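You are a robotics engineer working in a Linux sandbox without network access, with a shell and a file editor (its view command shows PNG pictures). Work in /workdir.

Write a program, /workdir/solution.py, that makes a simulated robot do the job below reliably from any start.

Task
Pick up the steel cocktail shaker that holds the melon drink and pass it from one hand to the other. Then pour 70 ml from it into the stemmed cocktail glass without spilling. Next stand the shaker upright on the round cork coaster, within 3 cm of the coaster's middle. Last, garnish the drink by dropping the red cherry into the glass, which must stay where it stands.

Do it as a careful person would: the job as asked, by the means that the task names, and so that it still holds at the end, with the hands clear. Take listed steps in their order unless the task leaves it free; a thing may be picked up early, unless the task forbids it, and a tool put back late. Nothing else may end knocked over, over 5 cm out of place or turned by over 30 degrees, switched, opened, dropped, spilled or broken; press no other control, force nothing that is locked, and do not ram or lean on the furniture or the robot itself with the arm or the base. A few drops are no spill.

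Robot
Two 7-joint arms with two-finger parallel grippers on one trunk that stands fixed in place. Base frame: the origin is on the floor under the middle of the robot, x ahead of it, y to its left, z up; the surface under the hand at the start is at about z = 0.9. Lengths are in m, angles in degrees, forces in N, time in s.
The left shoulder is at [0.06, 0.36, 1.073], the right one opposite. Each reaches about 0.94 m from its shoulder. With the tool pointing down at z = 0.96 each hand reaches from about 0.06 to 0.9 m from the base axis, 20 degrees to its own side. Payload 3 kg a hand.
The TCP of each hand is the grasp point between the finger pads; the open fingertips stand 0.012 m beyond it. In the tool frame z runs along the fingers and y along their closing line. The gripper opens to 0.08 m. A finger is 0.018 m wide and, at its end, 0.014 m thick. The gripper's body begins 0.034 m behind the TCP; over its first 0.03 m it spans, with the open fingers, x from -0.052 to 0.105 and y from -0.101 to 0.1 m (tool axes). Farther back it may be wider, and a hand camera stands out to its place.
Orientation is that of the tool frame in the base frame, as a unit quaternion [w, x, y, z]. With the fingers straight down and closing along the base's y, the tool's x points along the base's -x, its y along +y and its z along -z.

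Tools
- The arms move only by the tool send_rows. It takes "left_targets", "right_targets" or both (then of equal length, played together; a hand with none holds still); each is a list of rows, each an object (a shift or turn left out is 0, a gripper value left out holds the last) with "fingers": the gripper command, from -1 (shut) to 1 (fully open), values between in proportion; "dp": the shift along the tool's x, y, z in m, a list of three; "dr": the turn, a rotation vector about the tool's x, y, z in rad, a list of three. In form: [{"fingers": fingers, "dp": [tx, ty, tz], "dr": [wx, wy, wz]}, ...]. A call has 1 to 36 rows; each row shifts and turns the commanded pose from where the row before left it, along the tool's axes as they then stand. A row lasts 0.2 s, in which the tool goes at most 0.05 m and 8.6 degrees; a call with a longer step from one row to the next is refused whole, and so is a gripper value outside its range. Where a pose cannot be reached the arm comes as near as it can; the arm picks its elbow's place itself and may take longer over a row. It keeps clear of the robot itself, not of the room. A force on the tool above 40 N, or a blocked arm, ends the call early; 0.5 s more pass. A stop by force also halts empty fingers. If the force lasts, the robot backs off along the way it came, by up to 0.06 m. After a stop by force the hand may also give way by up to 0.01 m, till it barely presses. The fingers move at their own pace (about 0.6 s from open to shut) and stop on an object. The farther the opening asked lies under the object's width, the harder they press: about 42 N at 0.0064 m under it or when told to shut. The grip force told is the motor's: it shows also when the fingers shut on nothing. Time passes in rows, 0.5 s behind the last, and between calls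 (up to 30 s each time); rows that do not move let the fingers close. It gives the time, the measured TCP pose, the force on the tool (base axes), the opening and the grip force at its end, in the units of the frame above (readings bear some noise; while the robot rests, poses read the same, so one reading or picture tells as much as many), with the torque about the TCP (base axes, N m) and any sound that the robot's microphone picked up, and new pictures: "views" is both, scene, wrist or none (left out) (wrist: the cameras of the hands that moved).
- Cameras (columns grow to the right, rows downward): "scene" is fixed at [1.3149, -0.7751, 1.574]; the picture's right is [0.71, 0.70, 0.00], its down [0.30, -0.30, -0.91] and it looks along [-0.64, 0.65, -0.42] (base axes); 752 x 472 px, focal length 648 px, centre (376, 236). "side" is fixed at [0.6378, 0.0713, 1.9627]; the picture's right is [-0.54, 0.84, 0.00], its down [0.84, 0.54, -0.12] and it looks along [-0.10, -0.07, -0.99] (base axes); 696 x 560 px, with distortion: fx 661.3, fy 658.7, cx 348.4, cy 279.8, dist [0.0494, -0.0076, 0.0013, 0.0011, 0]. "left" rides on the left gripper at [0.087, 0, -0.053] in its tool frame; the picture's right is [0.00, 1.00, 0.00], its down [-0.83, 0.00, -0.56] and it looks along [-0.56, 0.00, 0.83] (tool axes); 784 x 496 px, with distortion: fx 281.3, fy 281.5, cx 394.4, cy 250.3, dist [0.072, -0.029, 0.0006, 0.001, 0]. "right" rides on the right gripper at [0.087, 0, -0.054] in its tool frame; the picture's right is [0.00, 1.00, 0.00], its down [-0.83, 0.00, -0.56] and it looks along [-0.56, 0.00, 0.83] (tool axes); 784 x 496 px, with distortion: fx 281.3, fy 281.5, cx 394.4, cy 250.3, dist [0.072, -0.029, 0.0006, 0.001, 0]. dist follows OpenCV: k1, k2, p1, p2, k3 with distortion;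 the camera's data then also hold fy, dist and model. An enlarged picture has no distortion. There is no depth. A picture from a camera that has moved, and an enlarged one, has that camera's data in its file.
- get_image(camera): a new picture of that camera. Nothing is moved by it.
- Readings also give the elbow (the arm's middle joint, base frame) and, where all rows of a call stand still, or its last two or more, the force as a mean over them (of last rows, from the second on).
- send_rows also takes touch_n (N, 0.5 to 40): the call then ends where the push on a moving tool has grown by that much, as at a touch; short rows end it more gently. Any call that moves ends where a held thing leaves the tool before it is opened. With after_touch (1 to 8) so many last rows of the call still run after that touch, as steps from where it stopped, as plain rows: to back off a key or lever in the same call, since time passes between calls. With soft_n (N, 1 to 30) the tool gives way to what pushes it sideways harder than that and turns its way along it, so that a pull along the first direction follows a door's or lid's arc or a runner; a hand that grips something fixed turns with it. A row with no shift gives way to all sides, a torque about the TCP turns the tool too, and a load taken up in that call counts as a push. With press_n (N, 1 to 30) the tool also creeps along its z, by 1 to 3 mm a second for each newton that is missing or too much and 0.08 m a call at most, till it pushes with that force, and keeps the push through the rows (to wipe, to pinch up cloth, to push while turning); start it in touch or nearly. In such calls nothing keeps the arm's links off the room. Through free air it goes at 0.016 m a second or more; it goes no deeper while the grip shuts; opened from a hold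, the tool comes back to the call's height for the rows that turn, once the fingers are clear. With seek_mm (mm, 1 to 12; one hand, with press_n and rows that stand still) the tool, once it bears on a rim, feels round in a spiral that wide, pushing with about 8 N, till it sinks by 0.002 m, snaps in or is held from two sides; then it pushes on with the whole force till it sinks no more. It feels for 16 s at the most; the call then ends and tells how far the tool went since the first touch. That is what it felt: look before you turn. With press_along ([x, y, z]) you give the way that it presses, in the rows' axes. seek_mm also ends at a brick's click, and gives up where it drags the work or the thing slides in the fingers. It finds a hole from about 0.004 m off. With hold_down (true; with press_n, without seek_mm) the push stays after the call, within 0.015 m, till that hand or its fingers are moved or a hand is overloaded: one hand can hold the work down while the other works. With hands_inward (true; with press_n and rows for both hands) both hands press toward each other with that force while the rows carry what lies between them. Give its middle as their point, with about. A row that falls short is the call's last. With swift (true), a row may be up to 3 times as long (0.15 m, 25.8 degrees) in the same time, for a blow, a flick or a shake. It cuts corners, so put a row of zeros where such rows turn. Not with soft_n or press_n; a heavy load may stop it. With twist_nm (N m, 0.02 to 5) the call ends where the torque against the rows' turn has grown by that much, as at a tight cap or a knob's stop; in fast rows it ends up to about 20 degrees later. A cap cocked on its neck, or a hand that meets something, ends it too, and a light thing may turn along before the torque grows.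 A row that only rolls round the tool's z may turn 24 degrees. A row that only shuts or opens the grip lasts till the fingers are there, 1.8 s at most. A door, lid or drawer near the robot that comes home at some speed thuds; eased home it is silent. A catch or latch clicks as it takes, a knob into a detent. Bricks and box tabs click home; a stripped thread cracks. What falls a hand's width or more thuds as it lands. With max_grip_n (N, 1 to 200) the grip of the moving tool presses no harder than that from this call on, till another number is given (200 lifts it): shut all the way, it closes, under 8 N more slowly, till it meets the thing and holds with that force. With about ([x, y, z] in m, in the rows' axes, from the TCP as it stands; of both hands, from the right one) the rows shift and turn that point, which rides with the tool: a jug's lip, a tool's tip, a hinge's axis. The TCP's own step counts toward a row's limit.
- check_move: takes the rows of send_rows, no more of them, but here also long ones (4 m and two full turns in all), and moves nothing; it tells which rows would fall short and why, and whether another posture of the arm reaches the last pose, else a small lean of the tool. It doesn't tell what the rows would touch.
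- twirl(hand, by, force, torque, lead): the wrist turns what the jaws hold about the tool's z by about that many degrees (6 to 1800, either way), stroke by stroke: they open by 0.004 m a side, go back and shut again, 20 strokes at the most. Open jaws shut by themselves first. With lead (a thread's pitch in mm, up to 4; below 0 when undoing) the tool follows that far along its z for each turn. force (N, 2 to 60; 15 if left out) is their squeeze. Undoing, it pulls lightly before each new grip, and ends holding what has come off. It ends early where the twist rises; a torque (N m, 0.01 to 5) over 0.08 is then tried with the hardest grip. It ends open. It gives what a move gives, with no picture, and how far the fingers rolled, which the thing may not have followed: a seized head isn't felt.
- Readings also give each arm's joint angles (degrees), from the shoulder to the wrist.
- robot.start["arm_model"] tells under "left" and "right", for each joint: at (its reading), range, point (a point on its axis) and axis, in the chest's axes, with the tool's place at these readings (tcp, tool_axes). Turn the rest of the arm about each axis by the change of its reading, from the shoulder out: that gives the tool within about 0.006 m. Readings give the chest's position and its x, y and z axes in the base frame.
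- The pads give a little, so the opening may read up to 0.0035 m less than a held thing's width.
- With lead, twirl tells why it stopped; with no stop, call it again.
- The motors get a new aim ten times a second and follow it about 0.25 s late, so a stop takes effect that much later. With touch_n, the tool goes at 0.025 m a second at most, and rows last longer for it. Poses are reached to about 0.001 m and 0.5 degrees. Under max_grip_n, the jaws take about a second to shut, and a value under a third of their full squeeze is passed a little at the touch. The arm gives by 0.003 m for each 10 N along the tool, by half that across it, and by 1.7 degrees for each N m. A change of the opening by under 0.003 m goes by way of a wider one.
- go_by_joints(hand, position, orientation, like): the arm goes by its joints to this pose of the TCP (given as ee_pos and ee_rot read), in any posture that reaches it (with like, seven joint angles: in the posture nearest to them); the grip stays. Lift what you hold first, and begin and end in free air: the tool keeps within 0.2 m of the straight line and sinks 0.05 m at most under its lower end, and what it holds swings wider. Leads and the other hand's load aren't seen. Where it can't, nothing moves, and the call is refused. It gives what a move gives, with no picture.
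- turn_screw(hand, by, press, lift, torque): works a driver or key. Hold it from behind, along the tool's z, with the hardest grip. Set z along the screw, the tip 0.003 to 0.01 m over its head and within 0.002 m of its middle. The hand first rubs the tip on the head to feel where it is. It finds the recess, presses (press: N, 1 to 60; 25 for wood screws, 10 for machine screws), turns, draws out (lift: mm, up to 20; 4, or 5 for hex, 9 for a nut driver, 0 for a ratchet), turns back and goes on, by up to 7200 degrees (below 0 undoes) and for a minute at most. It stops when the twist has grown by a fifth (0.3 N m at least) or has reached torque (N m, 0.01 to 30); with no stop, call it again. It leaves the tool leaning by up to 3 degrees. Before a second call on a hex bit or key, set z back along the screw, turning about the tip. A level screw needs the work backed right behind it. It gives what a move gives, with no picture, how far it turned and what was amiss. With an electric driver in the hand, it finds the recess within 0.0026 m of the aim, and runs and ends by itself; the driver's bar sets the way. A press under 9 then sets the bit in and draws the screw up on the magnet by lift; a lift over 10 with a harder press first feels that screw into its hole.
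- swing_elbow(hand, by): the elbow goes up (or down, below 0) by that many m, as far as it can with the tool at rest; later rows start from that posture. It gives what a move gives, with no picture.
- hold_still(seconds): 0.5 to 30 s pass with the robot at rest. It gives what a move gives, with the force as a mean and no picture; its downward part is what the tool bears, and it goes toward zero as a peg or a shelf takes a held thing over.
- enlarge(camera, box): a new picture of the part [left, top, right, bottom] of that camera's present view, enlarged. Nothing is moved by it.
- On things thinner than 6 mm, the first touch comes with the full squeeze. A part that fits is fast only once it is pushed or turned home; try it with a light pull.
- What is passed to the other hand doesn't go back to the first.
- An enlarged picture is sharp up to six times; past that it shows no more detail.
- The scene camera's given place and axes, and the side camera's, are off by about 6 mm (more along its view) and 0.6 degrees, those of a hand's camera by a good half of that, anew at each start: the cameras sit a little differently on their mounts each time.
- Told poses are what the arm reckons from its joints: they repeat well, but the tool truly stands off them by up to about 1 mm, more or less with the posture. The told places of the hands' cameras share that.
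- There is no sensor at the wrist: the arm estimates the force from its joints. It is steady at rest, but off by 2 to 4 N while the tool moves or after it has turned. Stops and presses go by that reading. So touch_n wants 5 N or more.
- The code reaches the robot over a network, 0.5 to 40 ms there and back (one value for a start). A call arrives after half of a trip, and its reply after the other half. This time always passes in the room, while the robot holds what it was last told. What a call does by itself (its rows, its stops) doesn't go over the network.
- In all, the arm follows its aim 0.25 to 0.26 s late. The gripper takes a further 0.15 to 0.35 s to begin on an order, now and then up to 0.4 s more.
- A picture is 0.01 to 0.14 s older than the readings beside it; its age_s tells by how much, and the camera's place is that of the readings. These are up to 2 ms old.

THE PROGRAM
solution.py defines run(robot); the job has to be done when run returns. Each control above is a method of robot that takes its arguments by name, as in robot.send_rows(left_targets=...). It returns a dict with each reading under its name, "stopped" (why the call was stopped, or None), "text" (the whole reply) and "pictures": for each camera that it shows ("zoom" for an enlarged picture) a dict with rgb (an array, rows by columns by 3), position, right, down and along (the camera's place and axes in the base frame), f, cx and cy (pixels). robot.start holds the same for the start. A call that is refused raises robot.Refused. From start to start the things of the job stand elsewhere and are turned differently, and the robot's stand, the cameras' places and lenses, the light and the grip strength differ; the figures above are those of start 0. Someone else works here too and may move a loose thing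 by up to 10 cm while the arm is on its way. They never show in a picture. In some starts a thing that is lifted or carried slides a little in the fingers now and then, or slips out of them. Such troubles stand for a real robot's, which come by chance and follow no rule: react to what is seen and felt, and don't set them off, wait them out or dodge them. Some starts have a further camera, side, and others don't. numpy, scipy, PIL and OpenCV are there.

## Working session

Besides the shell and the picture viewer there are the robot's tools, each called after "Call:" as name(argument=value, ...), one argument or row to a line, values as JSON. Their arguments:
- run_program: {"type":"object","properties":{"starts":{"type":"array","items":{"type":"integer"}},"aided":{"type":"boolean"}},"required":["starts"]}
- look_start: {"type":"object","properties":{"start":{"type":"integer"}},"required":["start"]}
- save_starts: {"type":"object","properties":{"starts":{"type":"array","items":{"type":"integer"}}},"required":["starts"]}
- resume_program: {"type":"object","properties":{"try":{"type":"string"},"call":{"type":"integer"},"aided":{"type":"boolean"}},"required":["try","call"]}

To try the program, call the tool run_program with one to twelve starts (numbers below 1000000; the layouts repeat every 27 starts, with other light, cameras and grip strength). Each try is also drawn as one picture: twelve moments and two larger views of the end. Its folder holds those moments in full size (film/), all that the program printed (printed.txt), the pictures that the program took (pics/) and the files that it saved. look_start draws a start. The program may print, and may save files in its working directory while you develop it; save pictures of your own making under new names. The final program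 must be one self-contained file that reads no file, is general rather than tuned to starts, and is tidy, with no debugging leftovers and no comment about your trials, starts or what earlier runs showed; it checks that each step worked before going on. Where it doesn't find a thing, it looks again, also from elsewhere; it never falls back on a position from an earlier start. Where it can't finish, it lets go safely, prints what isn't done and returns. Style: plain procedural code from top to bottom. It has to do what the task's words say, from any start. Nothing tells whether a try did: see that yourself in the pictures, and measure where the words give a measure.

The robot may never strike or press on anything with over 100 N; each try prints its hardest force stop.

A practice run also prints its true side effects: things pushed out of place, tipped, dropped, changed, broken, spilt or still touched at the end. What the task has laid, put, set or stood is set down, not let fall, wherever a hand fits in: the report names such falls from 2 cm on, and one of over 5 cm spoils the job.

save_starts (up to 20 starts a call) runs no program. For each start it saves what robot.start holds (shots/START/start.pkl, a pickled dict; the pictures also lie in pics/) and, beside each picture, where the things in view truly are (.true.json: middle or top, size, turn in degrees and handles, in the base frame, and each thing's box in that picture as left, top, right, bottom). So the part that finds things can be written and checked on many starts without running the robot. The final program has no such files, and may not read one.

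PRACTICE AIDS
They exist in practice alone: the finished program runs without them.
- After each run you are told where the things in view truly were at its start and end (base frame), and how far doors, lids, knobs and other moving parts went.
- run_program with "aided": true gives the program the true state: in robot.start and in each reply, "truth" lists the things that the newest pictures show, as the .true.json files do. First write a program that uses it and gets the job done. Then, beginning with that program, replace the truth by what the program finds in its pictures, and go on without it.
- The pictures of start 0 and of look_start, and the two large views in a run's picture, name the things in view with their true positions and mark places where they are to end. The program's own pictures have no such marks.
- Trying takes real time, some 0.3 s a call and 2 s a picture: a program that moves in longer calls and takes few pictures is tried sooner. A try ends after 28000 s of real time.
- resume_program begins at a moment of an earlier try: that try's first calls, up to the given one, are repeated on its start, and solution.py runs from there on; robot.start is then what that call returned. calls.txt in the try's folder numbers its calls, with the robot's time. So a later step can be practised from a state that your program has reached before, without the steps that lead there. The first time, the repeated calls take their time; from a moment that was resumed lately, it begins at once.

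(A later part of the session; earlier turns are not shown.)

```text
   #126 184s send r1 [ 0.819 -0.205  0.984] [ 14  34  -7 103 152  54  22] F [1.0, 0.2, -0.6] w 0.07 0.1  
   #127 186s send r6 [ 0.753 -0.243  0.983] [ 11  25  -8 119 150  61  20] F [1.2, 0.6, -0.7] w 0.07 0.1  
  RING left (array([ 0.852, -0.187,  0.906]), 0.36278367042541504)
  RING right (array([ 0.852, -0.19 ,  0.906]), 0.41892677545547485)
   #130 190s send l8 [0.676 0.229 1.262] [ -4  -4   4 116  91  59  71] F [1.7, -2.5, 2.7] w 0.08 0.0  
   #131 191s send r7 [ 0.667 -0.414  1.131] [  1  -2 -16 133 123  60  38] F [2.4, 0.0, -1.3] w 0.07 0.0  
   #132 193s send l1 [0.676 0.229 1.261] [ -4  -4   4 116  91  59  71] F [1.8, -2.9, 2.9] w 0.05 0.1  
   #133 196s send l14 [0.763 0.316 1.115] [  6  29  -3  72   1  80 103] F [2.2, 0.0, -0.4] w 0.05 0.0  
  PLAN left the cherry: 1.00 az -80 pitch 90
  SPOT #134 cherry ['left'] shift 0.0005 [0.7622 0.3161 0.91  ] 0.0 ERR [-0.8 -0.9]
   #135 198s send l7 [0.763 0.316 0.964] [  6  33  -3  87   2  60 103] F [1.8, -1.3, 2.5] w 0.05 0.0  
  SPOT #136 cherry ['left'] shift 0.0014 [0.7634 0.3168 0.91  ] 0.0 ERR [ 0.4 -0.2]
   #137 200s send l7 [0.762 0.316 0.915] [  6  37  -3  88   2  55 102] F [2.5, -0.5, -0.5] w 0.05 0.1  
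   #138 204s send l1 [0.763 0.317 0.915] [  6  37  -3  88   2  55 102] F [2.1, -1.1, 0.5] w 0.0197 11.9  
   #139 205s send l4 [0.763 0.316 0.964] [  6  33  -3  87   2  60 102] F [2.3, -0.5, 0.8] w 0.0197 11.6  
   #140 207s send l8 [0.763 0.318 1.115] [  6  28  -4  72   2  79 103] F [2.3, 0.1, -0.5] w 0.0197 12.1  
   #141 209s send l8 [0.831 0.143 1.142] [  5  42   8  55  28  70 108] F [4.5, -2.1, 1.5] w 0.0197 11.4  
  PLAN left the glass: 0.96 az -75 pitch 55
  SPOT #142 glass ['left'] shift 0.0021 [0.8399 0.1134 1.04  ] 0.0 ERR [-0.1 -0.6]
   #143 212s send l7 [0.84  0.113 1.07 ] [  7  46   8  58  29  63 106] F [4.1, -1.0, 0.7] w 0.0197 12.0  
   #144 213s send l1 [0.84  0.113 1.07 ] [  7  46   8  58  29  63 106] F [3.4, -1.4, 0.0] w 0.0397 0.0  
   #145 214s send l4 [0.832 0.141 1.14 ] [  5  42   7  54  28  70 108] F [1.7, -2.1, 2.9] w 0.0397 0.0  
   #146 216s send l6 [0.817 0.316 1.223] [ -8  42   6  42  30  90 102] F [2.6, -1.9, 1.9] w 0.0397 0.0  
  SPOT #150 cherry ['scene', 'right', 'left', 'side'] shift None [0.7634 0.3168 0.91  ] 0.0 ERR [-87.6 202.8]

start 113: the program ran to its end; ended at 204 s after 139 calls; force stops 0; side effects: none; picture: runs/019_start113/film.png
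truly, at the start (base frame, m): right cocktail shaker middle [0.548, 0.464, 0.979], turned -90.0 degrees; cocktail glass middle [0.7, 0.155, 0.97], turned -103.0 degrees; coaster middle [0.616, -0.132, 0.903], turned 177.0 degrees; cocktail cherry middle [0.563, 0.299, 0.91], turned -73.0 degrees; right cocktail shaker strainer middle [0.563, 0.427, 1.105], turned to 102.0 degrees (shut 0.0, open 104.0); right cocktail shaker lid middle [0.569, 0.508, 1.099], turned to 102.1 degrees (shut 0.0, open 104.0)
truly, at the end (base frame, m): right cocktail shaker middle [0.609, -0.136, 0.985], turned 130.0 degrees; cocktail glass middle [0.7, 0.155, 0.97], turned -103.0 degrees; coaster middle [0.617, -0.132, 0.903], turned 177.0 degrees; right cocktail shaker lid middle [0.621, -0.182, 1.105], turned to 99.7 degrees (shut 0.0, open 104.0); right cocktail shaker strainer middle [0.572, -0.117, 1.111], turned to 102.8 degrees (shut 0.0, open 104.0); lime wedge middle [0.66, -0.227, 0.909], turned -90.0 degrees; third lane button middle [0.87, 0.289, 0.9], slid to -0.0 (shut 0.0, open 0.003)
truly, parts that move: right cocktail shaker strainer turns from 0 (shut) to 104 (open) degrees: 102 at the start, 102 to 102.8 on the way, 102.8 at the end; right cocktail shaker lid turns from 0 (shut) to 104 (open) degrees: 102.1 at the start, 99.5 to 102.7 on the way, 99.7 at the end; second lane button slides from 0 (shut) to 3 (open) mm: -0 at the start, -0 to -0 on the way, -0 at the end; third lane button slides from 0 (shut) to 3 (open) mm: -0 at the start, -0 to -0 on the way, -0 at the end; fourth lane button slides from 0 (shut) to 3 (open) mm: -0 at the start, -0 to -0 on the way, -0 at the end; fifth lane button slides from 0 (shut) to 3 (open) mm: -0 at the start, -0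 to -0 on the way, -0 at the end
.588 -0.154  0.983] [ 19   6  -5 145 151  60  14] F [1.3, -0.6, -3.1] w 0.0418 41.3 STOP stopped in row 11 (right hand): the force on the tool changed by as much as was asked; the commanded pose now lies on the row's line, as far along as the tool got 
   #115 169s send r1 [ 0.588 -0.154  0.983] [ 20   6  -5 145 150  59  14] F [1.2, -0.1, -1.1] w 0.0698 0.0  
   #116 170s send r6 [ 0.531 -0.201  0.989] [ 16  -4  -7 157 145  62  15] F [0.2, 0.8, -1.3] w 0.0698 0.0  
  RING left (array([ 0.6133, -0.1273,  0.906 ]), 0.406103253364563)
  RING right (array([ 0.6153, -0.1313,  0.906 ]), 0.4080760180950165)
   #119 173s send l8 [0.463 0.248 1.116] [  4 -28 -13 164 106  74  39] F [-2.6, 2.2, 3.7] w 0.0799 0.1  
   #120 176s send r7 [ 0.495 -0.353  1.143] [  4 -36 -18 160 104  50  47] F [-2.4, 0.5, -0.6] w 0.0698 0.1  
   #121 177s send l1 [0.463 0.248 1.116] [  4 -28 -13 164 106  74  39] F [-1.9, 2.2, 4.8] w 0.05 0.1  
   #122 184s send l29 [0.561 0.302 1.115] [ -2  -9   8 122   2  67  86] F [0.1, 4.2, 1.6] w 0.05 0.1  
  PLAN left the cherry: 1.00 az -100 pitch 90
  SPOT #123 cherry ['left'] shift 0.0021 [0.5633 0.3    0.91  ] 0.0 ERR [0.3 1. ]
   #124 186s send l7 [0.563 0.3   0.965] [ -2   1   9 134  -1  45  87] F [0.7, 5.2, 1.9] w 0.05 0.0  
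  SPOT #125 cherry ['left'] shift 0.0017 [0.5621 0.3012 0.91  ] 0.0 ERR [-0.9  2.2]
   #126 188s send l7 [0.562 0.302 0.914] [ -2   7   8 136  -2  37  88] F [-0.5, 4.4, 1.0] w 0.05 0.2  
   #127 191s send l1 [0.562 0.302 0.913] [ -2   7   8 136  -2  37  88] F [-0.6, 4.6, 0.2] w 0.0187 11.8  
   #128 193s send l4 [0.562 0.301 0.965] [ -2   1   8 134   0  45  86] F [-0.8, 4.9, -0.5] w 0.0184 12.2  
   #129 195s send l8 [0.562 0.301 1.114] [ -2  -9   8 122   1  67  86] F [0.2, 3.3, 0.4] w 0.0184 12.2  
   #130 197s send l8 [0.702 0.168 1.138] [ 3 21 12 81 11 78 87] F [-1.1, 5.4, 0.5] w 0.0184 12.7  
  PLAN left the glass: 1.00 az -105 pitch 75
  SPOT #131 glass ['left'] shift 0.0031 [0.6992 0.1535 1.04  ] 0.0 ERR [-0.8 -1.5]
   #132 199s send l7 [0.699 0.153 1.059] [ 4 23 12 90 12 67 86] F [0.6, 4.8, 1.6] w 0.0184 12.3  
   #133 200s send l1 [0.699 0.153 1.059] [ 4 23 12 90 12 67 86] F [0.4, 4.8, 1.1] w 0.0403 0.1  
   #134 202s send l4 [0.702 0.166 1.137] [ 3 21 12 81 11 78 87] F [-0.9, 3.8, 1.3] w 0.0403 0.0  
   #135 204s send l6 [0.703 0.286 1.286] [ -4  27   8  50  12 106  82] F [-0.6, 4.6, 0.9] w 0.0403 0.0  
  SPOT #139 cherry ['scene', 'right', 'left', 'side'] shift None [0.5621 0.3012 0.91  ] 0.0 ERR [-131.9  155.2]

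start 114: the program ran to its end; ended at 229 s after 160 calls; force stops 0; side effects: none; picture: runs/019_start114/film.png
truly, at the start (base frame, m): right cocktail shaker middle [0.694, 0.336, 0.979], turned -90.0 degrees; cocktail glass middle [0.821, 0.101, 0.97], turned -17.0 degrees; coaster middle [0.805, -0.152, 0.903], turned 151.0 degrees; cocktail cherry middle [0.706, 0.156, 0.91], turned 73.0 degrees; right cocktail shaker strainer middle [0.709, 0.299, 1.105], turned to 102.0 degrees (shut 0.0, open 104.0); right cocktail shaker lid middle [0.715, 0.38, 1.099], turned to 102.1 degrees (shut 0.0, open 104.0)
truly, at the end (base frame, m): right cocktail shaker middle [0.796, -0.154, 0.985], turned 130.0 degrees; cocktail glass middle [0.821, 0.101, 0.97], turned -17.0 degrees; coaster middle [0.805, -0.152, 0.903], turned 151.0 degrees; cocktail cherry middle [0.814, 0.092, 1.003], turned 158.0 degrees; right cocktail shaker lid middle [0.809, -0.201, 1.105], turned to 100.6 degrees (shut 0.0, open 104.0); third lane button middle [0.97, 0.239, 0.9], slid to -0.0 (shut 0.0, open 0.003); right cocktail shaker strainer middle [0.761, -0.135, 1.111], turned to 102.3 degrees (shut 0.0, open 104.0); lime wedge middle [0.844, -0.35, 0.909], turned -90.0 degrees; second lane button middle [0.992, 0.534, 0.9], slid to -0.0 (shut 0.0, open 0.003); fourth lane button middle [0.976, -0.054, 0.9], slid to -0.0 (shut 0.0, open 0.003); fifth lane button middle [1.009, -0.346, 0.9], slid to -0.0 (shut 0.0, open 0.003)
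truly, parts that move: right cocktail shaker strainer turns from 0 (shut) to 104 (open) degrees: 102 at the start, 101.4 to 102.3 on the way, 102.3 at the end; right cocktail shaker lid turns from 0 (shut) to 104 (open) degrees: 102.1 at the start, 100.4 to 104 on the way, 100.6 at the end; third lane button slides from 0 (shut) to 3 (open) mm: -0 at the start, -0 to -0 on the way, -0 at the end; second lane button slides from 0 (shut) to 3 (open) mm: -0 at the start, -0 to -0 on the way, -0 at the end; fourth lane button slides from 0 (shut) to 3 (open) mm: -0 at the start, -0 to -0 on the way, -0 at the end; fifth lane button slides from 0 (shut) to 3 (open) mm: -0 at the start, -0 to -0 on the way, -0 at the end; lane drive switch turns from 0 (shut) to 90 (open) degrees: 90 at the start, 90 to 90 on the way, 90 at the end
send r17 [ 0.774 -0.173  0.985] [ 11  30  -2 110 143  59  24] F [-3.3, 1.1, -4.2] w 0.042 27.0 STOP stopped in row 11 (right hand): the force on the tool changed by as much as was asked; the commanded pose now lies on the row's line, as far along as the tool got 
   #136 195s send r1 [ 0.774 -0.173  0.985] [ 11  30  -2 110 142  59  24] F [-1.1, 1.8, -1.3] w 0.0698 0.0  
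   #137 197s send r6 [ 0.716 -0.221  0.984] [  7  22  -4 124 139  65  22] F [0.3, -0.1, -1.3] w 0.0698 0.0  
  RING left (array([ 0.8053, -0.1493,  0.906 ]), 0.4259600043296814)
  RING right (array([ 0.8053, -0.1513,  0.906 ]), 0.4140927195549011)
   #140 200s send l8 [0.715 0.296 1.262] [-14  11   2  97  80  83  73] F [-3.9, -1.8, -1.0] w 0.0799 0.1  
   #141 202s send r8 [ 0.639 -0.406  1.131] [ -5  -3 -14 136 112  68  43] F [-2.3, 1.3, -0.8] w 0.0698 0.0  
   #142 204s send l1 [0.715 0.296 1.262] [-14  11   2  97  80  83  73] F [-4.0, -2.1, 0.1] w 0.0499 0.1  
   #143 208s send l20 [0.703 0.157 1.114] [14 22  4 82 -2 76 18] F [0.1, -0.9, -1.0] w 0.0499 0.0  
  PLAN left the cherry: 0.84 az -180 pitch 90
  SPOT #144 cherry ['left'] shift 0.0021 [0.7048 0.1568 0.91  ] 0.0 ERR [-1.2  0.8]
   #145 210s send l6 [0.705 0.156 0.965] [14 28  4 95 -2 56 19] F [0.7, -1.5, 0.0] w 0.0499 0.0  
  SPOT #146 cherry ['left'] shift 0.0013 [0.7061 0.157  0.91  ] 0.0 ERR [0.1 1. ]
   #147 212s send l7 [0.706 0.157 0.914] [14 32  4 96 -3 52 19] F [0.4, -0.3, 0.5] w 0.0499 0.1  
   #148 214s send l1 [0.706 0.157 0.915] [14 32  4 96 -3 52 19] F [-0.3, -0.7, 0.3] w 0.0185 13.0  
   #149 216s send l4 [0.706 0.157 0.964] [14 28  4 95 -2 57 18] F [0.4, -2.3, -0.9] w 0.0182 13.4  
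   #150 218s send l8 [0.706 0.157 1.115] [14 22  4 81 -2 76 19] F [-0.4, -0.8, -0.7] w 0.0175 14.1  
   #151 222s send l16 [0.82  0.133 1.142] [  6  55   5  30  30  90 101] F [-4.1, -1.1, -1.4] w 0.0175 14.2  
  PLAN left the glass: 1.00 az -90 pitch 55
  SPOT #152 glass ['left'] shift 0.0039 [0.8207 0.1007 1.04  ] 0.0 ERR [-0.3 -0.3]
   #153 225s send l7 [0.821 0.101 1.07 ] [12 50 -1 49 36 76 94] F [-3.6, -2.0, -0.7] w 0.0175 13.9  
   #154 226s send l1 [0.822 0.101 1.07 ] [12 50 -1 49 36 76 94] F [-4.2, -2.5, -1.0] w 0.0406 0.0  
   #155 227s send l4 [0.821 0.13  1.141] [ 8 54  0 32 34 88 99] F [-4.0, -1.3, -1.5] w 0.0406 0.0  
   #156 229s send l4 [0.821 0.251 1.14 ] [ 0 48 -1 42 36 91 89] F [-3.5, -2.7, 0.4] w 0.0406 0.2  
  SPOT #160 cherry ['scene', 'right', 'left', 'side'] shift None [0.7061 0.157  0.91  ] 0.0 ERR [-107.9   65. ]

start 116: the program ran to its end; ended at 215 s after 141 calls; force stops 0; side effects: none; picture: runs/019_start116/film.png
truly, at the start (base frame, m): right cocktail shaker middle [0.611, 0.046, 0.979], turned -90.0 degrees; cocktail glass middle [0.658, -0.164, 0.97], turned 50.0 degrees; coaster middle [0.738, -0.429, 0.903], turned 95.0 degrees; cocktail cherry middle [0.58, -0.038, 0.91], turned -109.0 degrees; right cocktail shaker lid middle [0.632, 0.09, 1.099], turned to 102.1 degrees (shut 0.0, open 104.0); right cocktail shaker strainer middle [0.626, 0.009, 1.105], turned to 102.0 degrees (shut 0.0, open 104.0); lime wedge middle [0.66, -0.477, 0.909], turned -90.0 degrees
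truly, at the end (base frame, m): right cocktail shaker middle [0.725, -0.429, 0.985], turned 110.0 degrees; cocktail glass middle [0.658, -0.164, 0.97], turned 50.0 degrees; coaster middle [0.738, -0.429, 0.903], turned 95.0 degrees; right cocktail shaker lid middle [0.721, -0.477, 1.105], turned to 99.9 degrees (shut 0.0, open 104.0); lane drive switch middle [0.562, -0.75, 0.915], turned to 90.0 degrees (shut 0.0, open 90.0); right cocktail shaker strainer middle [0.698, -0.399, 1.111], turned to 102.5 degrees (shut 0.0, open 104.0); lime wedge middle [0.66, -0.477, 0.909], turned -90.0 degrees; bar spoon middle [0.502, -0.95, 0.904], turned -90.0 degrees
truly, parts that move: right cocktail shaker lid turns from 0 (shut) to 104 (open) degrees: 102.1 at the start, 99.6 to 102.9 on the way, 99.9 at the end; right cocktail shaker strainer turns from 0 (shut) to 104 (open) degrees: 102 at the start, 101.8 to 102.5 on the way, 102.5 at the end; fourth lane button slides from 0 (shut) to 3 (open) mm: -0 at the start, -0 to -0 on the way, -0 at the end; third lane button slides from 0 (shut) to 3 (open) mm: -0 at the start, -0 to -0 on the way, -0 at the end; fifth lane button slides from 0 (shut) to 3 (open) mm: -0 at the start, -0 to -0 on the way, -0 at the end; lane drive switch turns from 0 (shut) to 90 (open) degrees: 90 at the start, 90 to 90 on the way, 90 at the end; sixth lane button slides from 0 (shut) to 3 (open) mm: -0 at the start, -0 to -0 on the way, -0 at the end
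: the force on the tool changed by as much as was asked; the commanded pose now lies on the row's line, as far along as the tool got 
   #117 179s send r1 [ 0.697 -0.44   0.984] [ -5  17 -11 130 139  61  24] F [-0.9, 0.4, -1.0] w 0.07 0.0  
   #118 181s send r5 [ 0.626 -0.465  0.989] [ -8   8 -13 141 133  64  23] F [-0.4, 0.9, -0.9] w 0.07 0.1  
  RING left (array([ 0.735, -0.425,  0.906]), 0.30004218220710754)
  RING right (array([ 0.738, -0.43 ,  0.906]), 0.4074111580848694)
   #121 184s send l7 [ 0.402 -0.121  1.165] [  49  -10   12  138 -138   50  -30] F [-0.4, -0.3, 4.9] w 0.08 0.0  
   #122 186s send r7 [ 0.533 -0.618  1.148] [-19 -12 -25 140 100  64  49] F [0.4, -0.8, -3.3] w 0.07 0.0  
   #123 188s send l1 [ 0.402 -0.121  1.165] [  49  -10   12  138 -138   50  -30] F [-0.4, -1.1, 4.8] w 0.05 0.1  
   #124 194s send l23 [ 0.579 -0.041  1.115] [ 33  18   5  88  -2  74 -41] F [0.4, -1.0, 1.3] w 0.05 0.0  
  PLAN left the cherry: 1.00 az 100 pitch 90
  SPOT #125 cherry ['left'] shift 0.003 [ 0.5796 -0.0389  0.91  ] 0.0 ERR [-0.4 -0.9]
   #126 196s send l7 [ 0.58  -0.039  0.964] [ 35  25   3 101  -1  54 -42] F [-0.1, -1.1, 1.8] w 0.05 0.0  
  SPOT #127 cherry ['left'] shift 0.0006 [ 0.5801 -0.0385  0.91  ] 0.0 ERR [ 0.1 -0.5]
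   #128 198s send l7 [ 0.58  -0.038  0.914] [ 35  29   3 102  -2  49 -41] F [1.4, -0.7, 1.5] w 0.05 0.0  
   #129 201s send l1 [ 0.58  -0.038  0.914] [ 35  29   3 102  -2  49 -41] F [0.7, -0.9, 1.4] w 0.0196 12.6  
   #130 202s send l4 [ 0.58  -0.038  0.965] [ 34  24   4 101  -2  54 -42] F [0.7, -0.5, 0.7] w 0.0192 11.8  
   #131 204s send l8 [ 0.58  -0.039  1.114] [ 34  18   4  88  -2  74 -41] F [0.6, 0.6, 1.3] w 0.0192 12.7  
   #132 208s send l15 [ 0.644 -0.166  1.138] [  40   49   12   37  -23   87 -117] F [0.5, -1.5, 3.0] w 0.0192 12.9  
  PLAN left the glass: 1.00 az 15 pitch 75
  SPOT #133 glass ['left'] shift 0.0024 [ 0.659  -0.1638  1.04  ] 0.0 ERR [1.  0.2]
   #134 210s send l7 [ 0.659 -0.164  1.06 ] [  38   48   12   51  -22   76 -115] F [0.9, -0.2, 2.6] w 0.0192 12.2  
   #135 212s send l1 [ 0.659 -0.164  1.059] [  38   48   12   51  -22   75 -115] F [1.6, -0.5, 2.5] w 0.0404 0.1  
   #136 213s send l4 [ 0.646 -0.167  1.137] [  42   54   11   29  -22   91 -119] F [2.3, -0.9, 1.6] w 0.0404 0.0  
   #137 215s send l7 [ 0.621 -0.054  1.314] [  36   37   11   30  -20  104 -127] F [-0.4, -1.8, 1.1] w 0.0404 0.1  
  SPOT #141 cherry ['scene', 'right', 'left', 'side'] shift None [ 0.5801 -0.0385  0.91  ] 0.0 ERR [-82.9 122.5]

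start 117: the program ran to its end; ended at 204 s after 141 calls; force stops 0; side effects: none; picture: runs/019_start117/film.png
truly, at the start (base frame, m): right cocktail shaker middle [0.67, 0.298, 0.979], turned -90.0 degrees; cocktail glass middle [0.764, -0.015, 0.97], turned 133.0 degrees; coaster middle [0.65, -0.257, 0.903], turned 52.0 degrees; cocktail cherry middle [0.598, 0.155, 0.91], turned -57.0 degrees; right cocktail shaker strainer middle [0.685, 0.261, 1.105], turned to 102.0 degrees (shut 0.0, open 104.0); right cocktail shaker lid middle [0.691, 0.342, 1.099], turned to 102.1 degrees (shut 0.0, open 104.0)
truly, at the end (base frame, m): right cocktail shaker middle [0.642, -0.258, 0.985], turned 120.0 degrees; cocktail glass middle [0.764, -0.015, 0.97], turned 133.0 degrees; coaster middle [0.651, -0.257, 0.903], turned 52.0 degrees; right cocktail shaker lid middle [0.646, -0.305, 1.105], turned to 100.0 degrees (shut 0.0, open 104.0); right cocktail shaker strainer middle [0.61, -0.233, 1.111], turned to 102.5 degrees (shut 0.0, open 104.0); lime wedge middle [0.744, -0.4, 0.909], turned -90.0 degrees; third lane button middle [0.92, 0.189, 0.9], slid to -0.0 (shut 0.0, open 0.003)
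truly, parts that move: right cocktail shaker strainer turns from 0 (shut) to 104 (open) degrees: 102 at the start, 102 to 102.5 on the way, 102.5 at the end; right cocktail shaker lid turns from 0 (shut) to 104 (open) degrees: 102.1 at the start, 99.8 to 102.7 on the way, 100 at the end; third lane button slides from 0 (shut) to 3 (open) mm: -0 at the start, -0 to -0 on the way, -0 at the end; second lane button slides from 0 (shut) to 3 (open) mm: -0 at the start, -0 to -0 on the way, -0 at the end; fourth lane button slides from 0 (shut) to 3 (open) mm: -0 at the start, -0 to -0 on the way, -0 at the end; fifth lane button slides from 0 (shut) to 3 (open) mm: -0 at the start, -0 to -0 on the way, -0 at the end
, -2.8] w 0.0419 42.9 STOP stopped in row 13 (right hand): the force on the tool changed by as much as was asked; the commanded pose now lies on the row's line, as far along as the tool got 
   #117 172s send r1 [ 0.618 -0.273  0.983] [  6   6  -5 145 146  59  17] F [0.5, -0.2, -1.0] w 0.0699 0.1  
   #118 174s send r5 [ 0.553 -0.31   0.99 ] [  3  -4  -8 156 139  62  17] F [-0.1, -0.3, -1.2] w 0.0699 0.0  
  RING left (array([ 0.65 , -0.252,  0.906]), 0.3607693016529083)
  RING right (array([ 0.6493, -0.2573,  0.906 ]), 0.40706709027290344)
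   #121 177s send l8 [0.502 0.123 1.115] [ 12 -17   3 155 129  66  32] F [-3.7, -1.8, -3.1] w 0.08 0.0  
   #122 179s send r8 [ 0.467 -0.48   1.149] [-13 -36 -22 159  92  56  53] F [2.3, 1.2, -1.7] w 0.0699 0.0  
   #123 180s send l1 [0.502 0.123 1.115] [ 12 -17   3 155 129  66  32] F [-4.9, -3.8, -3.8] w 0.0499 0.1  
   #124 184s send l17 [0.597 0.152 1.115] [  4   3  17 108  -1  69 102] F [0.1, -0.9, -2.2] w 0.0499 0.0  
  PLAN left the cherry: 1.00 az -100 pitch 90
  SPOT #125 cherry ['left'] shift 0.0037 [0.5982 0.1558 0.91  ] 0.0 ERR [0.2 0.8]
   #126 186s send l7 [0.598 0.156 0.964] [  5  12  16 120  -5  48 104] F [-0.2, -1.0, 0.7] w 0.0499 0.0  
  SPOT #127 cherry ['left'] shift 0.0019 [0.5966 0.1568 0.91  ] 0.0 ERR [-1.4  1.8]
   #128 188s send l7 [0.596 0.157 0.914] [  6  17  15 122  -7  42 105] F [-1.2, -1.3, 1.4] w 0.0499 0.0  
   #129 191s send l1 [0.596 0.157 0.914] [  6  17  15 122  -6  42 105] F [0.7, 0.1, 1.8] w 0.0187 11.6  
   #130 192s send l4 [0.596 0.156 0.964] [  6  12  16 120  -5  48 104] F [0.9, 0.6, -2.2] w 0.0186 12.0  
   #131 194s send l8 [0.597 0.157 1.116] [  5   3  16 108  -1  69 101] F [-0.4, 0.3, -3.3] w 0.0186 12.1  
   #132 197s send l9 [0.764 0.016 1.14 ] [  7  40  20  60  21  70 106] F [-2.4, -0.6, -2.6] w 0.0186 12.1  
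  PLAN left the glass: 1.00 az -90 pitch 55
  SPOT #133 glass ['left'] shift 0.0022 [ 0.7641 -0.0153  1.04  ] 0.0 ERR [ 0.1 -0.3]
   #134 199s send l7 [ 0.765 -0.015  1.07 ] [ 10  43  20  65  22  61 104] F [0.0, -1.1, -0.7] w 0.0186 12.0  
   #135 200s send l1 [ 0.765 -0.015  1.07 ] [ 10  43  20  65  22  61 104] F [-0.4, -1.3, -2.4] w 0.0397 0.1  
   #136 202s send l4 [0.764 0.014 1.14 ] [  8  40  19  60  22  70 106] F [-0.7, -3.2, -2.8] w 0.0397 0.1  
   #137 204s send l6 [0.765 0.162 1.261] [ -2  38  18  44  24  92 103] F [-0.4, -0.1, -2.1] w 0.0397 0.1  
  SPOT #141 cherry ['scene', 'right', 'left', 'side'] shift None [0.5966 0.1568 0.91  ] 0.0 ERR [-167.4  180.8]

start 118: the program ran to its end; ended at 198 s after 136 calls; force stops 0; side effects: none; picture: runs/019_start118/film.png
truly, at the start (base frame, m): right cocktail shaker middle [0.752, 0.144, 0.979], turned -90.0 degrees; cocktail glass middle [0.69, -0.016, 0.97], turned 97.0 degrees; coaster middle [0.681, -0.212, 0.903], turned -53.0 degrees; cocktail cherry middle [0.554, 0.201, 0.91], turned 160.0 degrees; right cocktail shaker lid middle [0.773, 0.188, 1.099], turned to 102.1 degrees (shut 0.0, open 104.0); right cocktail shaker strainer middle [0.767, 0.107, 1.105], turned to 102.0 degrees (shut 0.0, open 104.0)
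truly, at the end (base frame, m): right cocktail shaker middle [0.673, -0.212, 0.985], turned 120.0 degrees; cocktail glass middle [0.69, -0.016, 0.97], turned 97.0 degrees; coaster middle [0.681, -0.212, 0.903], turned -53.0 degrees; right cocktail shaker lid middle [0.677, -0.26, 1.105], turned to 100.3 degrees (shut 0.0, open 104.0); right cocktail shaker strainer middle [0.64, -0.187, 1.111], turned to 102.9 degrees (shut 0.0, open 104.0); lime wedge middle [0.71, -0.32, 0.909], turned -90.0 degrees
truly, parts that move: right cocktail shaker lid turns from 0 (shut) to 104 (open) degrees: 102.1 at the start, 100 to 103 on the way, 100.3 at the end; right cocktail shaker strainer turns from 0 (shut) to 104 (open) degrees: 102 at the start, 102 to 102.9 on the way, 102.9 at the end; third lane button slides from 0 (shut) to 3 (open) mm: -0 at the start, -0 to -0 on the way, -0 at the end; fourth lane button slides from 0 (shut) to 3 (open) mm: -0 at the start, -0 to -0 on the way, -0 at the end; second lane button slides from 0 (shut) to 3 (open) mm: -0 at the start, -0 to -0 on the way, -0 at the end; fifth lane button slides from 0 (shut) to 3 (open) mm: -0 at the start, -0 to -0 on the way, -0 at the end
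2] w 0.0418 32.6 STOP stopped in row 11 (right hand): the force on the tool changed by as much as was asked; the commanded pose now lies on the row's line, as far along as the tool got 
   #112 166s send r1 [ 0.648 -0.226  0.982] [  5  10   2 138 152  56  14] F [-0.1, 0.1, -0.2] w 0.0699 0.0  
   #113 167s send r5 [ 0.584 -0.263  0.989] [  2   0   0 151 148  60  15] F [0.6, 0.6, -0.2] w 0.0699 0.1  
  RING left (array([ 0.6793, -0.2053,  0.906 ]), 0.3259616494178772)
  RING right (array([ 0.6793, -0.2113,  0.906 ]), 0.4063531756401062)
   #116 170s send l8 [0.486 0.242 1.167] [ -2 -30  -5 158 108  73  47] F [-0.3, -0.5, -3.0] w 0.0799 0.0  
   #117 172s send r8 [ 0.497 -0.433  1.148] [-10 -34 -14 159 104  53  49] F [0.4, 1.6, -0.8] w 0.0699 0.0  
   #118 174s send l1 [0.486 0.242 1.167] [ -2 -30  -5 158 108  73  47] F [-0.9, -0.2, -2.3] w 0.05 0.0  
   #119 178s send l17 [0.554 0.201 1.115] [-10  -8  27 120   4  67  95] F [-2.0, 0.2, -0.6] w 0.05 0.1  
  PLAN left the cherry: 1.00 az -100 pitch 90
  SPOT #120 cherry ['left'] shift 0.001 [0.554  0.2021 0.91  ] 0.0 ERR [-0.   1.1]
   #121 180s send l7 [0.553 0.202 0.964] [ -9   4  27 132  -2  45 100] F [-2.7, -1.3, -0.8] w 0.05 0.1  
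  SPOT #122 cherry ['left'] shift 0.0003 [0.5538 0.2022 0.91  ] 0.0 ERR [-0.2  1.2]
   #123 182s send l7 [0.554 0.202 0.914] [ -8  10  26 133  -7  38 103] F [-0.2, -1.5, -0.4] w 0.05 0.0  
   #124 185s send l1 [0.554 0.202 0.914] [ -8  10  26 133  -7  38 102] F [-1.7, -1.7, -1.2] w 0.0189 13.1  
   #125 186s send l4 [0.554 0.202 0.965] [ -9   4  26 132  -2  46  99] F [-0.7, -1.4, -1.4] w 0.0189 13.0  
   #126 188s send l8 [0.553 0.202 1.115] [ -8  -8  25 120   4  67  95] F [-1.2, -1.0, -2.5] w 0.0189 13.3  
   #127 191s send l10 [ 0.692 -0.001  1.138] [  5  35  33  65  -4  80 108] F [-1.5, -1.0, -1.1] w 0.0189 12.6  
  PLAN left the glass: 1.00 az -105 pitch 75
  SPOT #128 glass ['left'] shift 0.0038 [ 0.6896 -0.0161  1.04  ] 0.0 ERR [-0.4 -0.1]
   #129 194s send l7 [ 0.689 -0.015  1.058] [  5  37  32  75  -4  69 107] F [-1.8, -1.2, 0.4] w 0.0189 13.5  
   #130 195s send l1 [ 0.689 -0.015  1.058] [  5  37  32  75  -4  69 107] F [-1.8, -1.3, -0.1] w 0.04 0.0  
   #131 196s send l4 [ 0.692 -0.003  1.136] [  6  35  31  65  -3  80 107] F [-1.3, -0.7, -1.8] w 0.04 0.1  
   #132 198s send l6 [0.692 0.118 1.286] [  3  36  29  39  -2 106 101] F [-2.3, -0.2, -1.1] w 0.04 0.1  
  SPOT #136 cherry ['scene', 'right', 'left', 'side'] shift None [0.5538 0.2022 0.91  ] 0.0 ERR [-132.2  224.2]

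start 119: the program ran to its end; ended at 207 s after 141 calls; force stops 0; side effects: none; picture: runs/019_start119/film.png
truly, at the start (base frame, m): right cocktail shaker middle [0.625, 0.366, 0.979], turned -90.0 degrees; cocktail glass middle [0.586, -0.007, 0.97], turned 14.0 degrees; coaster middle [0.725, -0.129, 0.903], turned -22.0 degrees; cocktail cherry middle [0.499, 0.107, 0.91], turned 13.0 degrees; right cocktail shaker strainer middle [0.64, 0.329, 1.105], turned to 102.0 degrees (shut 0.0, open 104.0); right cocktail shaker lid middle [0.646, 0.41, 1.099], turned to 102.1 degrees (shut 0.0, open 104.0)
truly, at the end (base frame, m): right cocktail shaker middle [0.719, -0.137, 0.985], turned 130.0 degrees; cocktail glass middle [0.586, -0.007, 0.97], turned 14.0 degrees; coaster middle [0.725, -0.129, 0.903], turned -22.0 degrees; right cocktail shaker lid middle [0.731, -0.185, 1.105], turned to 101.2 degrees (shut 0.0, open 104.0); lime wedge middle [0.66, -0.267, 0.909], turned -90.0 degrees; right cocktail shaker strainer middle [0.683, -0.118, 1.111], turned to 102.8 degrees (shut 0.0, open 104.0); fifth lane button middle [0.909, -0.296, 0.9], slid to -0.0 (shut 0.0, open 0.003)
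truly, parts that move: right cocktail shaker strainer turns from 0 (shut) to 104 (open) degrees: 102 at the start, 101.6 to 102.8 on the way, 102.8 at the end; right cocktail shaker lid turns from 0 (shut) to 104 (open) degrees: 102.1 at the start, 100.9 to 104 on the way, 101.2 at the end; third lane button slides from 0 (shut) to 3 (open) mm: -0 at the start, -0 to -0 on the way, -0 at the end; second lane button slides from 0 (shut) to 3 (open) mm: -0 at the start, -0 to -0 on the way, -0 at the end; fourth lane button slides from 0 (shut) to 3 (open) mm: -0 at the start, -0 to -0 on the way, -0 at the end; fifth lane button slides from 0 (shut) to 3 (open) mm: -0 at the start, -0 to -0 on the way, -0 at the end
148  64  17] F [0.0, 1.2, -2.8] w 0.042 22.4 STOP stopped in row 10 (right hand): the force on the tool changed by as much as was asked; the commanded pose now lies on the row's line, as far along as the tool got 
   #117 176s send r1 [ 0.692 -0.16   0.983] [ 14  20  -3 127 148  64  17] F [0.2, 1.5, 0.3] w 0.0699 0.0  
   #118 178s send r5 [ 0.633 -0.208  0.98 ] [ 10  13  -5 140 144  70  16] F [0.2, 0.8, 0.2] w 0.0699 0.1  
  RING left (array([ 0.725, -0.13 ,  0.906]), 0.5179069638252258)
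  RING right (array([ 0.722, -0.13 ,  0.906]), 0.42033371329307556)
   #121 180s send l6 [0.795 0.268 1.173] [-11  67   1  29  91 115  86] F [0.7, -1.8, 0.0] w 0.08 0.0  
   #122 183s send r8 [ 0.557 -0.391  1.128] [ -4 -17 -17 151 110  67  40] F [0.5, 0.1, -1.6] w 0.0699 0.0  
   #123 184s send l1 [0.794 0.268 1.172] [-11  67   1  29  91 115  86] F [0.2, -1.7, 1.3] w 0.0501 0.0  
   #124 188s send l13 [0.499 0.122 1.116] [ 24 -12  -1 128  20  62  94] F [2.2, -0.9, 3.1] w 0.0501 0.0  
  PLAN left the cherry: 1.00 az -100 pitch 72
  SPOT #125 cherry ['left'] shift 0.0016 [0.4982 0.1058 0.91  ] 0.0 ERR [-0.8 -1.2]
   #126 190s send l7 [0.5   0.121 0.965] [ 25   0   0 137  27  42  84] F [3.4, -1.7, 5.2] w 0.0501 0.1  
  SPOT #127 cherry ['left'] shift 0.0002 [0.4981 0.106  0.91  ] 0.0 ERR [-0.9 -1. ]
   #128 192s send l7 [0.498 0.106 0.917] [ 26   6   2 138  31  35  82] F [2.2, -0.8, 4.1] w 0.0501 0.0  
   #129 194s send l1 [0.498 0.106 0.917] [ 26   6   2 138  31  35  83] F [2.0, -1.3, 3.9] w 0.0195 13.7  
   #130 195s send l4 [0.5   0.121 0.965] [ 25  -1   0 138  27  41  85] F [2.5, -2.3, 3.0] w 0.0194 13.5  
   #131 197s send l8 [0.5   0.122 1.114] [ 23 -12   0 127  20  62  94] F [3.0, -1.1, 3.3] w 0.0194 13.6  
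   #132 199s send l7 [0.59  0.005 1.139] [ 26  12   4  95  15  70 101] F [2.4, -1.2, 3.3] w 0.0194 13.5  
  PLAN left the glass: 1.00 az -105 pitch 75
  SPOT #133 glass ['left'] shift 0.0003 [ 0.5859 -0.0069  1.04  ] 0.0 ERR [-0.1  0.1]
   #134 202s send l7 [ 0.585 -0.008  1.058] [ 27  14   5 103  15  59  99] F [2.5, -1.2, 3.1] w 0.0194 13.4  
   #135 203s send l1 [ 0.585 -0.008  1.058] [ 27  15   5 103  15  59  99] F [2.6, -1.3, 3.0] w 0.0404 0.0  
   #136 204s send l4 [0.589 0.006 1.136] [ 26  11   5  96  15  70 100] F [1.6, -1.6, 2.3] w 0.0404 0.2  
   #137 207s send l9 [0.594 0.151 1.382] [ 16  14  -1  54  16 111  96] F [2.0, -1.3, 3.2] w 0.0404 0.1  
  SPOT #141 cherry ['scene', 'right', 'left', 'side'] shift None [0.4981 0.106  0.91  ] 0.0 ERR [-86.9 111. ]

start 121: the program ran to its end; ended at 206 s after 141 calls; force stops 0; side effects: none; picture: runs/019_start121/film.png
truly, at the start (base frame, m): right cocktail shaker middle [0.799, 0.344, 0.979], turned -90.0 degrees; cocktail glass middle [0.79, 0.214, 0.97], turned -134.0 degrees; coaster middle [0.685, 0.073, 0.903], turned 173.0 degrees; cocktail cherry middle [0.669, 0.32, 0.91], turned 38.0 degrees; right cocktail shaker lid middle [0.82, 0.388, 1.099], turned to 102.1 degrees (shut 0.0, open 104.0); right cocktail shaker strainer middle [0.814, 0.307, 1.105], turned to 102.0 degrees (shut 0.0, open 104.0)
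truly, at the end (base frame, m): right cocktail shaker middle [0.679, 0.069, 0.985], turned 150.0 degrees; cocktail glass middle [0.79, 0.214, 0.97], turned -134.0 degrees; coaster middle [0.685, 0.074, 0.903], turned 173.0 degrees; cocktail cherry middle [0.779, 0.218, 1.003], turned 163.0 degrees; right cocktail shaker lid middle [0.707, 0.029, 1.105], turned to 100.5 degrees (shut 0.0, open 104.0); third lane button middle [0.97, 0.289, 0.9], slid to -0.0 (shut 0.0, open 0.003); right cocktail shaker strainer middle [0.639, 0.074, 1.111], turned to 102.5 degrees (shut 0.0, open 104.0); lime wedge middle [0.76, -0.11, 0.909], turned -90.0 degrees; second lane button middle [0.992, 0.584, 0.9], slid to -0.0 (shut 0.0, open 0.003)
truly, parts that move: right cocktail shaker lid turns from 0 (shut) to 104 (open) degrees: 102.1 at the start, 100.2 to 103.4 on the way, 100.5 at the end; right cocktail shaker strainer turns from 0 (shut) to 104 (open) degrees: 102 at the start, 101.9 to 102.5 on the way, 102.5 at the end; third lane button slides from 0 (shut) to 3 (open) mm: -0 at the start, -0 to -0 on the way, -0 at the end; second lane button slides from 0 (shut) to 3 (open) mm: -0 at the start, -0 to -0 on the way, -0 at the end; fourth lane button slides from 0 (shut) to 3 (open) mm: -0 at the start, -0 to -0 on the way, -0 at the end
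8   0 112 138  52  26] F [-0.1, -1.0, -2.0] w 0.0417 31.9 STOP stopped in row 12 (right hand): the force on the tool changed by as much as was asked; the commanded pose now lies on the row's line, as far along as the tool got 
   #117 173s send r1 [0.664 0.044 0.983] [ 28  28   0 112 138  52  27] F [-0.5, -0.8, 1.0] w 0.0698 0.1  
   #118 175s send r5 [ 0.626 -0.019  0.989] [ 24  18  -1 125 135  57  26] F [2.4, -1.2, 0.5] w 0.0698 0.0  
  RING left (array([0.686, 0.077, 0.906]), 0.5044068098068237)
  RING right (array([0.684, 0.073, 0.906]), 0.4224773645401001)
   #121 178s send l8 [0.612 0.459 1.192] [-14   8 -20 109  75 102  59] F [-0.5, -1.3, 3.1] w 0.08 0.1  
   #122 180s send r8 [ 0.575 -0.226  1.148] [ 11 -14 -12 142 103  62  49] F [0.1, -0.9, 0.7] w 0.0698 0.0  
   #123 182s send l1 [0.612 0.458 1.191] [-14   8 -20 109  75 102  59] F [-2.3, -0.3, 3.2] w 0.0499 0.0  
   #124 186s send l20 [0.668 0.32  1.114] [ 10   9  -7 100   2  70   3] F [0.3, 0.7, 1.3] w 0.0499 0.0  
  PLAN left the cherry: 1.00 az -180 pitch 90
  SPOT #125 cherry ['left'] shift 0.0008 [0.6685 0.3193 0.91  ] 0.0 ERR [-0.5 -0.7]
   #126 188s send l6 [0.668 0.321 0.965] [ 10  17  -6 112   2  51   2] F [-0.3, -1.6, 1.3] w 0.0499 0.1  
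  SPOT #127 cherry ['left'] shift 0.0015 [0.6699 0.32   0.91  ] 0.0 ERR [0.9 0. ]
   #128 190s send l7 [0.67  0.319 0.914] [ 10  22  -6 113   3  45   2] F [-0.6, -1.0, 1.1] w 0.0499 0.0  
   #129 192s send l1 [0.67  0.319 0.914] [ 10  22  -6 113   3  45   2] F [-1.1, -1.5, 1.7] w 0.0183 14.0  
   #130 194s send l4 [0.67  0.32  0.964] [  9  18  -6 112   3  51   2] F [-1.2, 0.6, 0.7] w 0.0183 13.6  
   #131 196s send l8 [0.669 0.32  1.115] [  9   9  -6 100   1  70   3] F [-1.2, -1.1, -1.1] w 0.0183 14.1  
   #132 200s send l13 [0.793 0.228 1.137] [ 9 47 -8 38 21 98 81] F [0.0, -0.7, 1.5] w 0.0183 13.6  
  PLAN left the glass: 1.00 az -105 pitch 75
  SPOT #133 glass ['left'] shift 0.0028 [0.7901 0.2131 1.04  ] 0.0 ERR [ 0.1 -0.9]
   #134 202s send l7 [0.79  0.213 1.059] [ 14  42 -11  60  23  82  77] F [-0.4, -1.2, 3.3] w 0.0183 14.3  
   #135 203s send l1 [0.79  0.213 1.058] [ 14  42 -11  60  22  82  77] F [0.3, -2.1, 3.5] w 0.0394 0.0  
   #136 204s send l4 [0.794 0.225 1.137] [ 10  48 -10  38  22  97  81] F [-0.4, -1.7, 0.4] w 0.0394 0.1  
   #137 206s send l4 [0.793 0.346 1.136] [  2  46 -12  41  22  99  71] F [-0.4, -1.5, 2.2] w 0.0394 0.0  
  SPOT #141 cherry ['scene', 'right', 'left', 'side'] shift None [0.6699 0.32   0.91  ] 0.0 ERR [-109.1  102. ]

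start 123: the program ran to its end; ended at 227 s after 155 calls; force stops 0; side effects: none; picture: runs/019_start123/film.png
truly, at the start (base frame, m): right cocktail shaker middle [0.599, 0.417, 0.979], turned -90.0 degrees; cocktail glass middle [0.723, 0.208, 0.97], turned 157.0 degrees; coaster middle [0.601, 0.024, 0.903], turned -164.0 degrees; cocktail cherry middle [0.655, 0.346, 0.91], turned 164.0 degrees; right cocktail shaker strainer middle [0.614, 0.38, 1.105], turned to 102.0 degrees (shut 0.0, open 104.0); right cocktail shaker lid middle [0.62, 0.461, 1.099], turned to 102.1 degrees (shut 0.0, open 104.0)
truly, at the end (base frame, m): right cocktail shaker middle [0.594, 0.018, 0.985], turned 150.0 degrees; cocktail glass middle [0.723, 0.208, 0.97], turned 157.0 degrees; coaster middle [0.602, 0.024, 0.903], turned -164.0 degrees; right cocktail shaker lid middle [0.622, -0.02, 1.105], turned to 99.2 degrees (shut 0.0, open 104.0); right cocktail shaker strainer middle [0.553, 0.023, 1.111], turned to 104.0 degrees (shut 0.0, open 104.0); lime wedge middle [0.71, -0.212, 0.909], turned -90.0 degrees; third lane button middle [0.92, 0.239, 0.9], slid to -0.0 (shut 0.0, open 0.003); second lane button middle [0.942, 0.534, 0.9], slid to -0.0 (shut 0.0, open 0.003)
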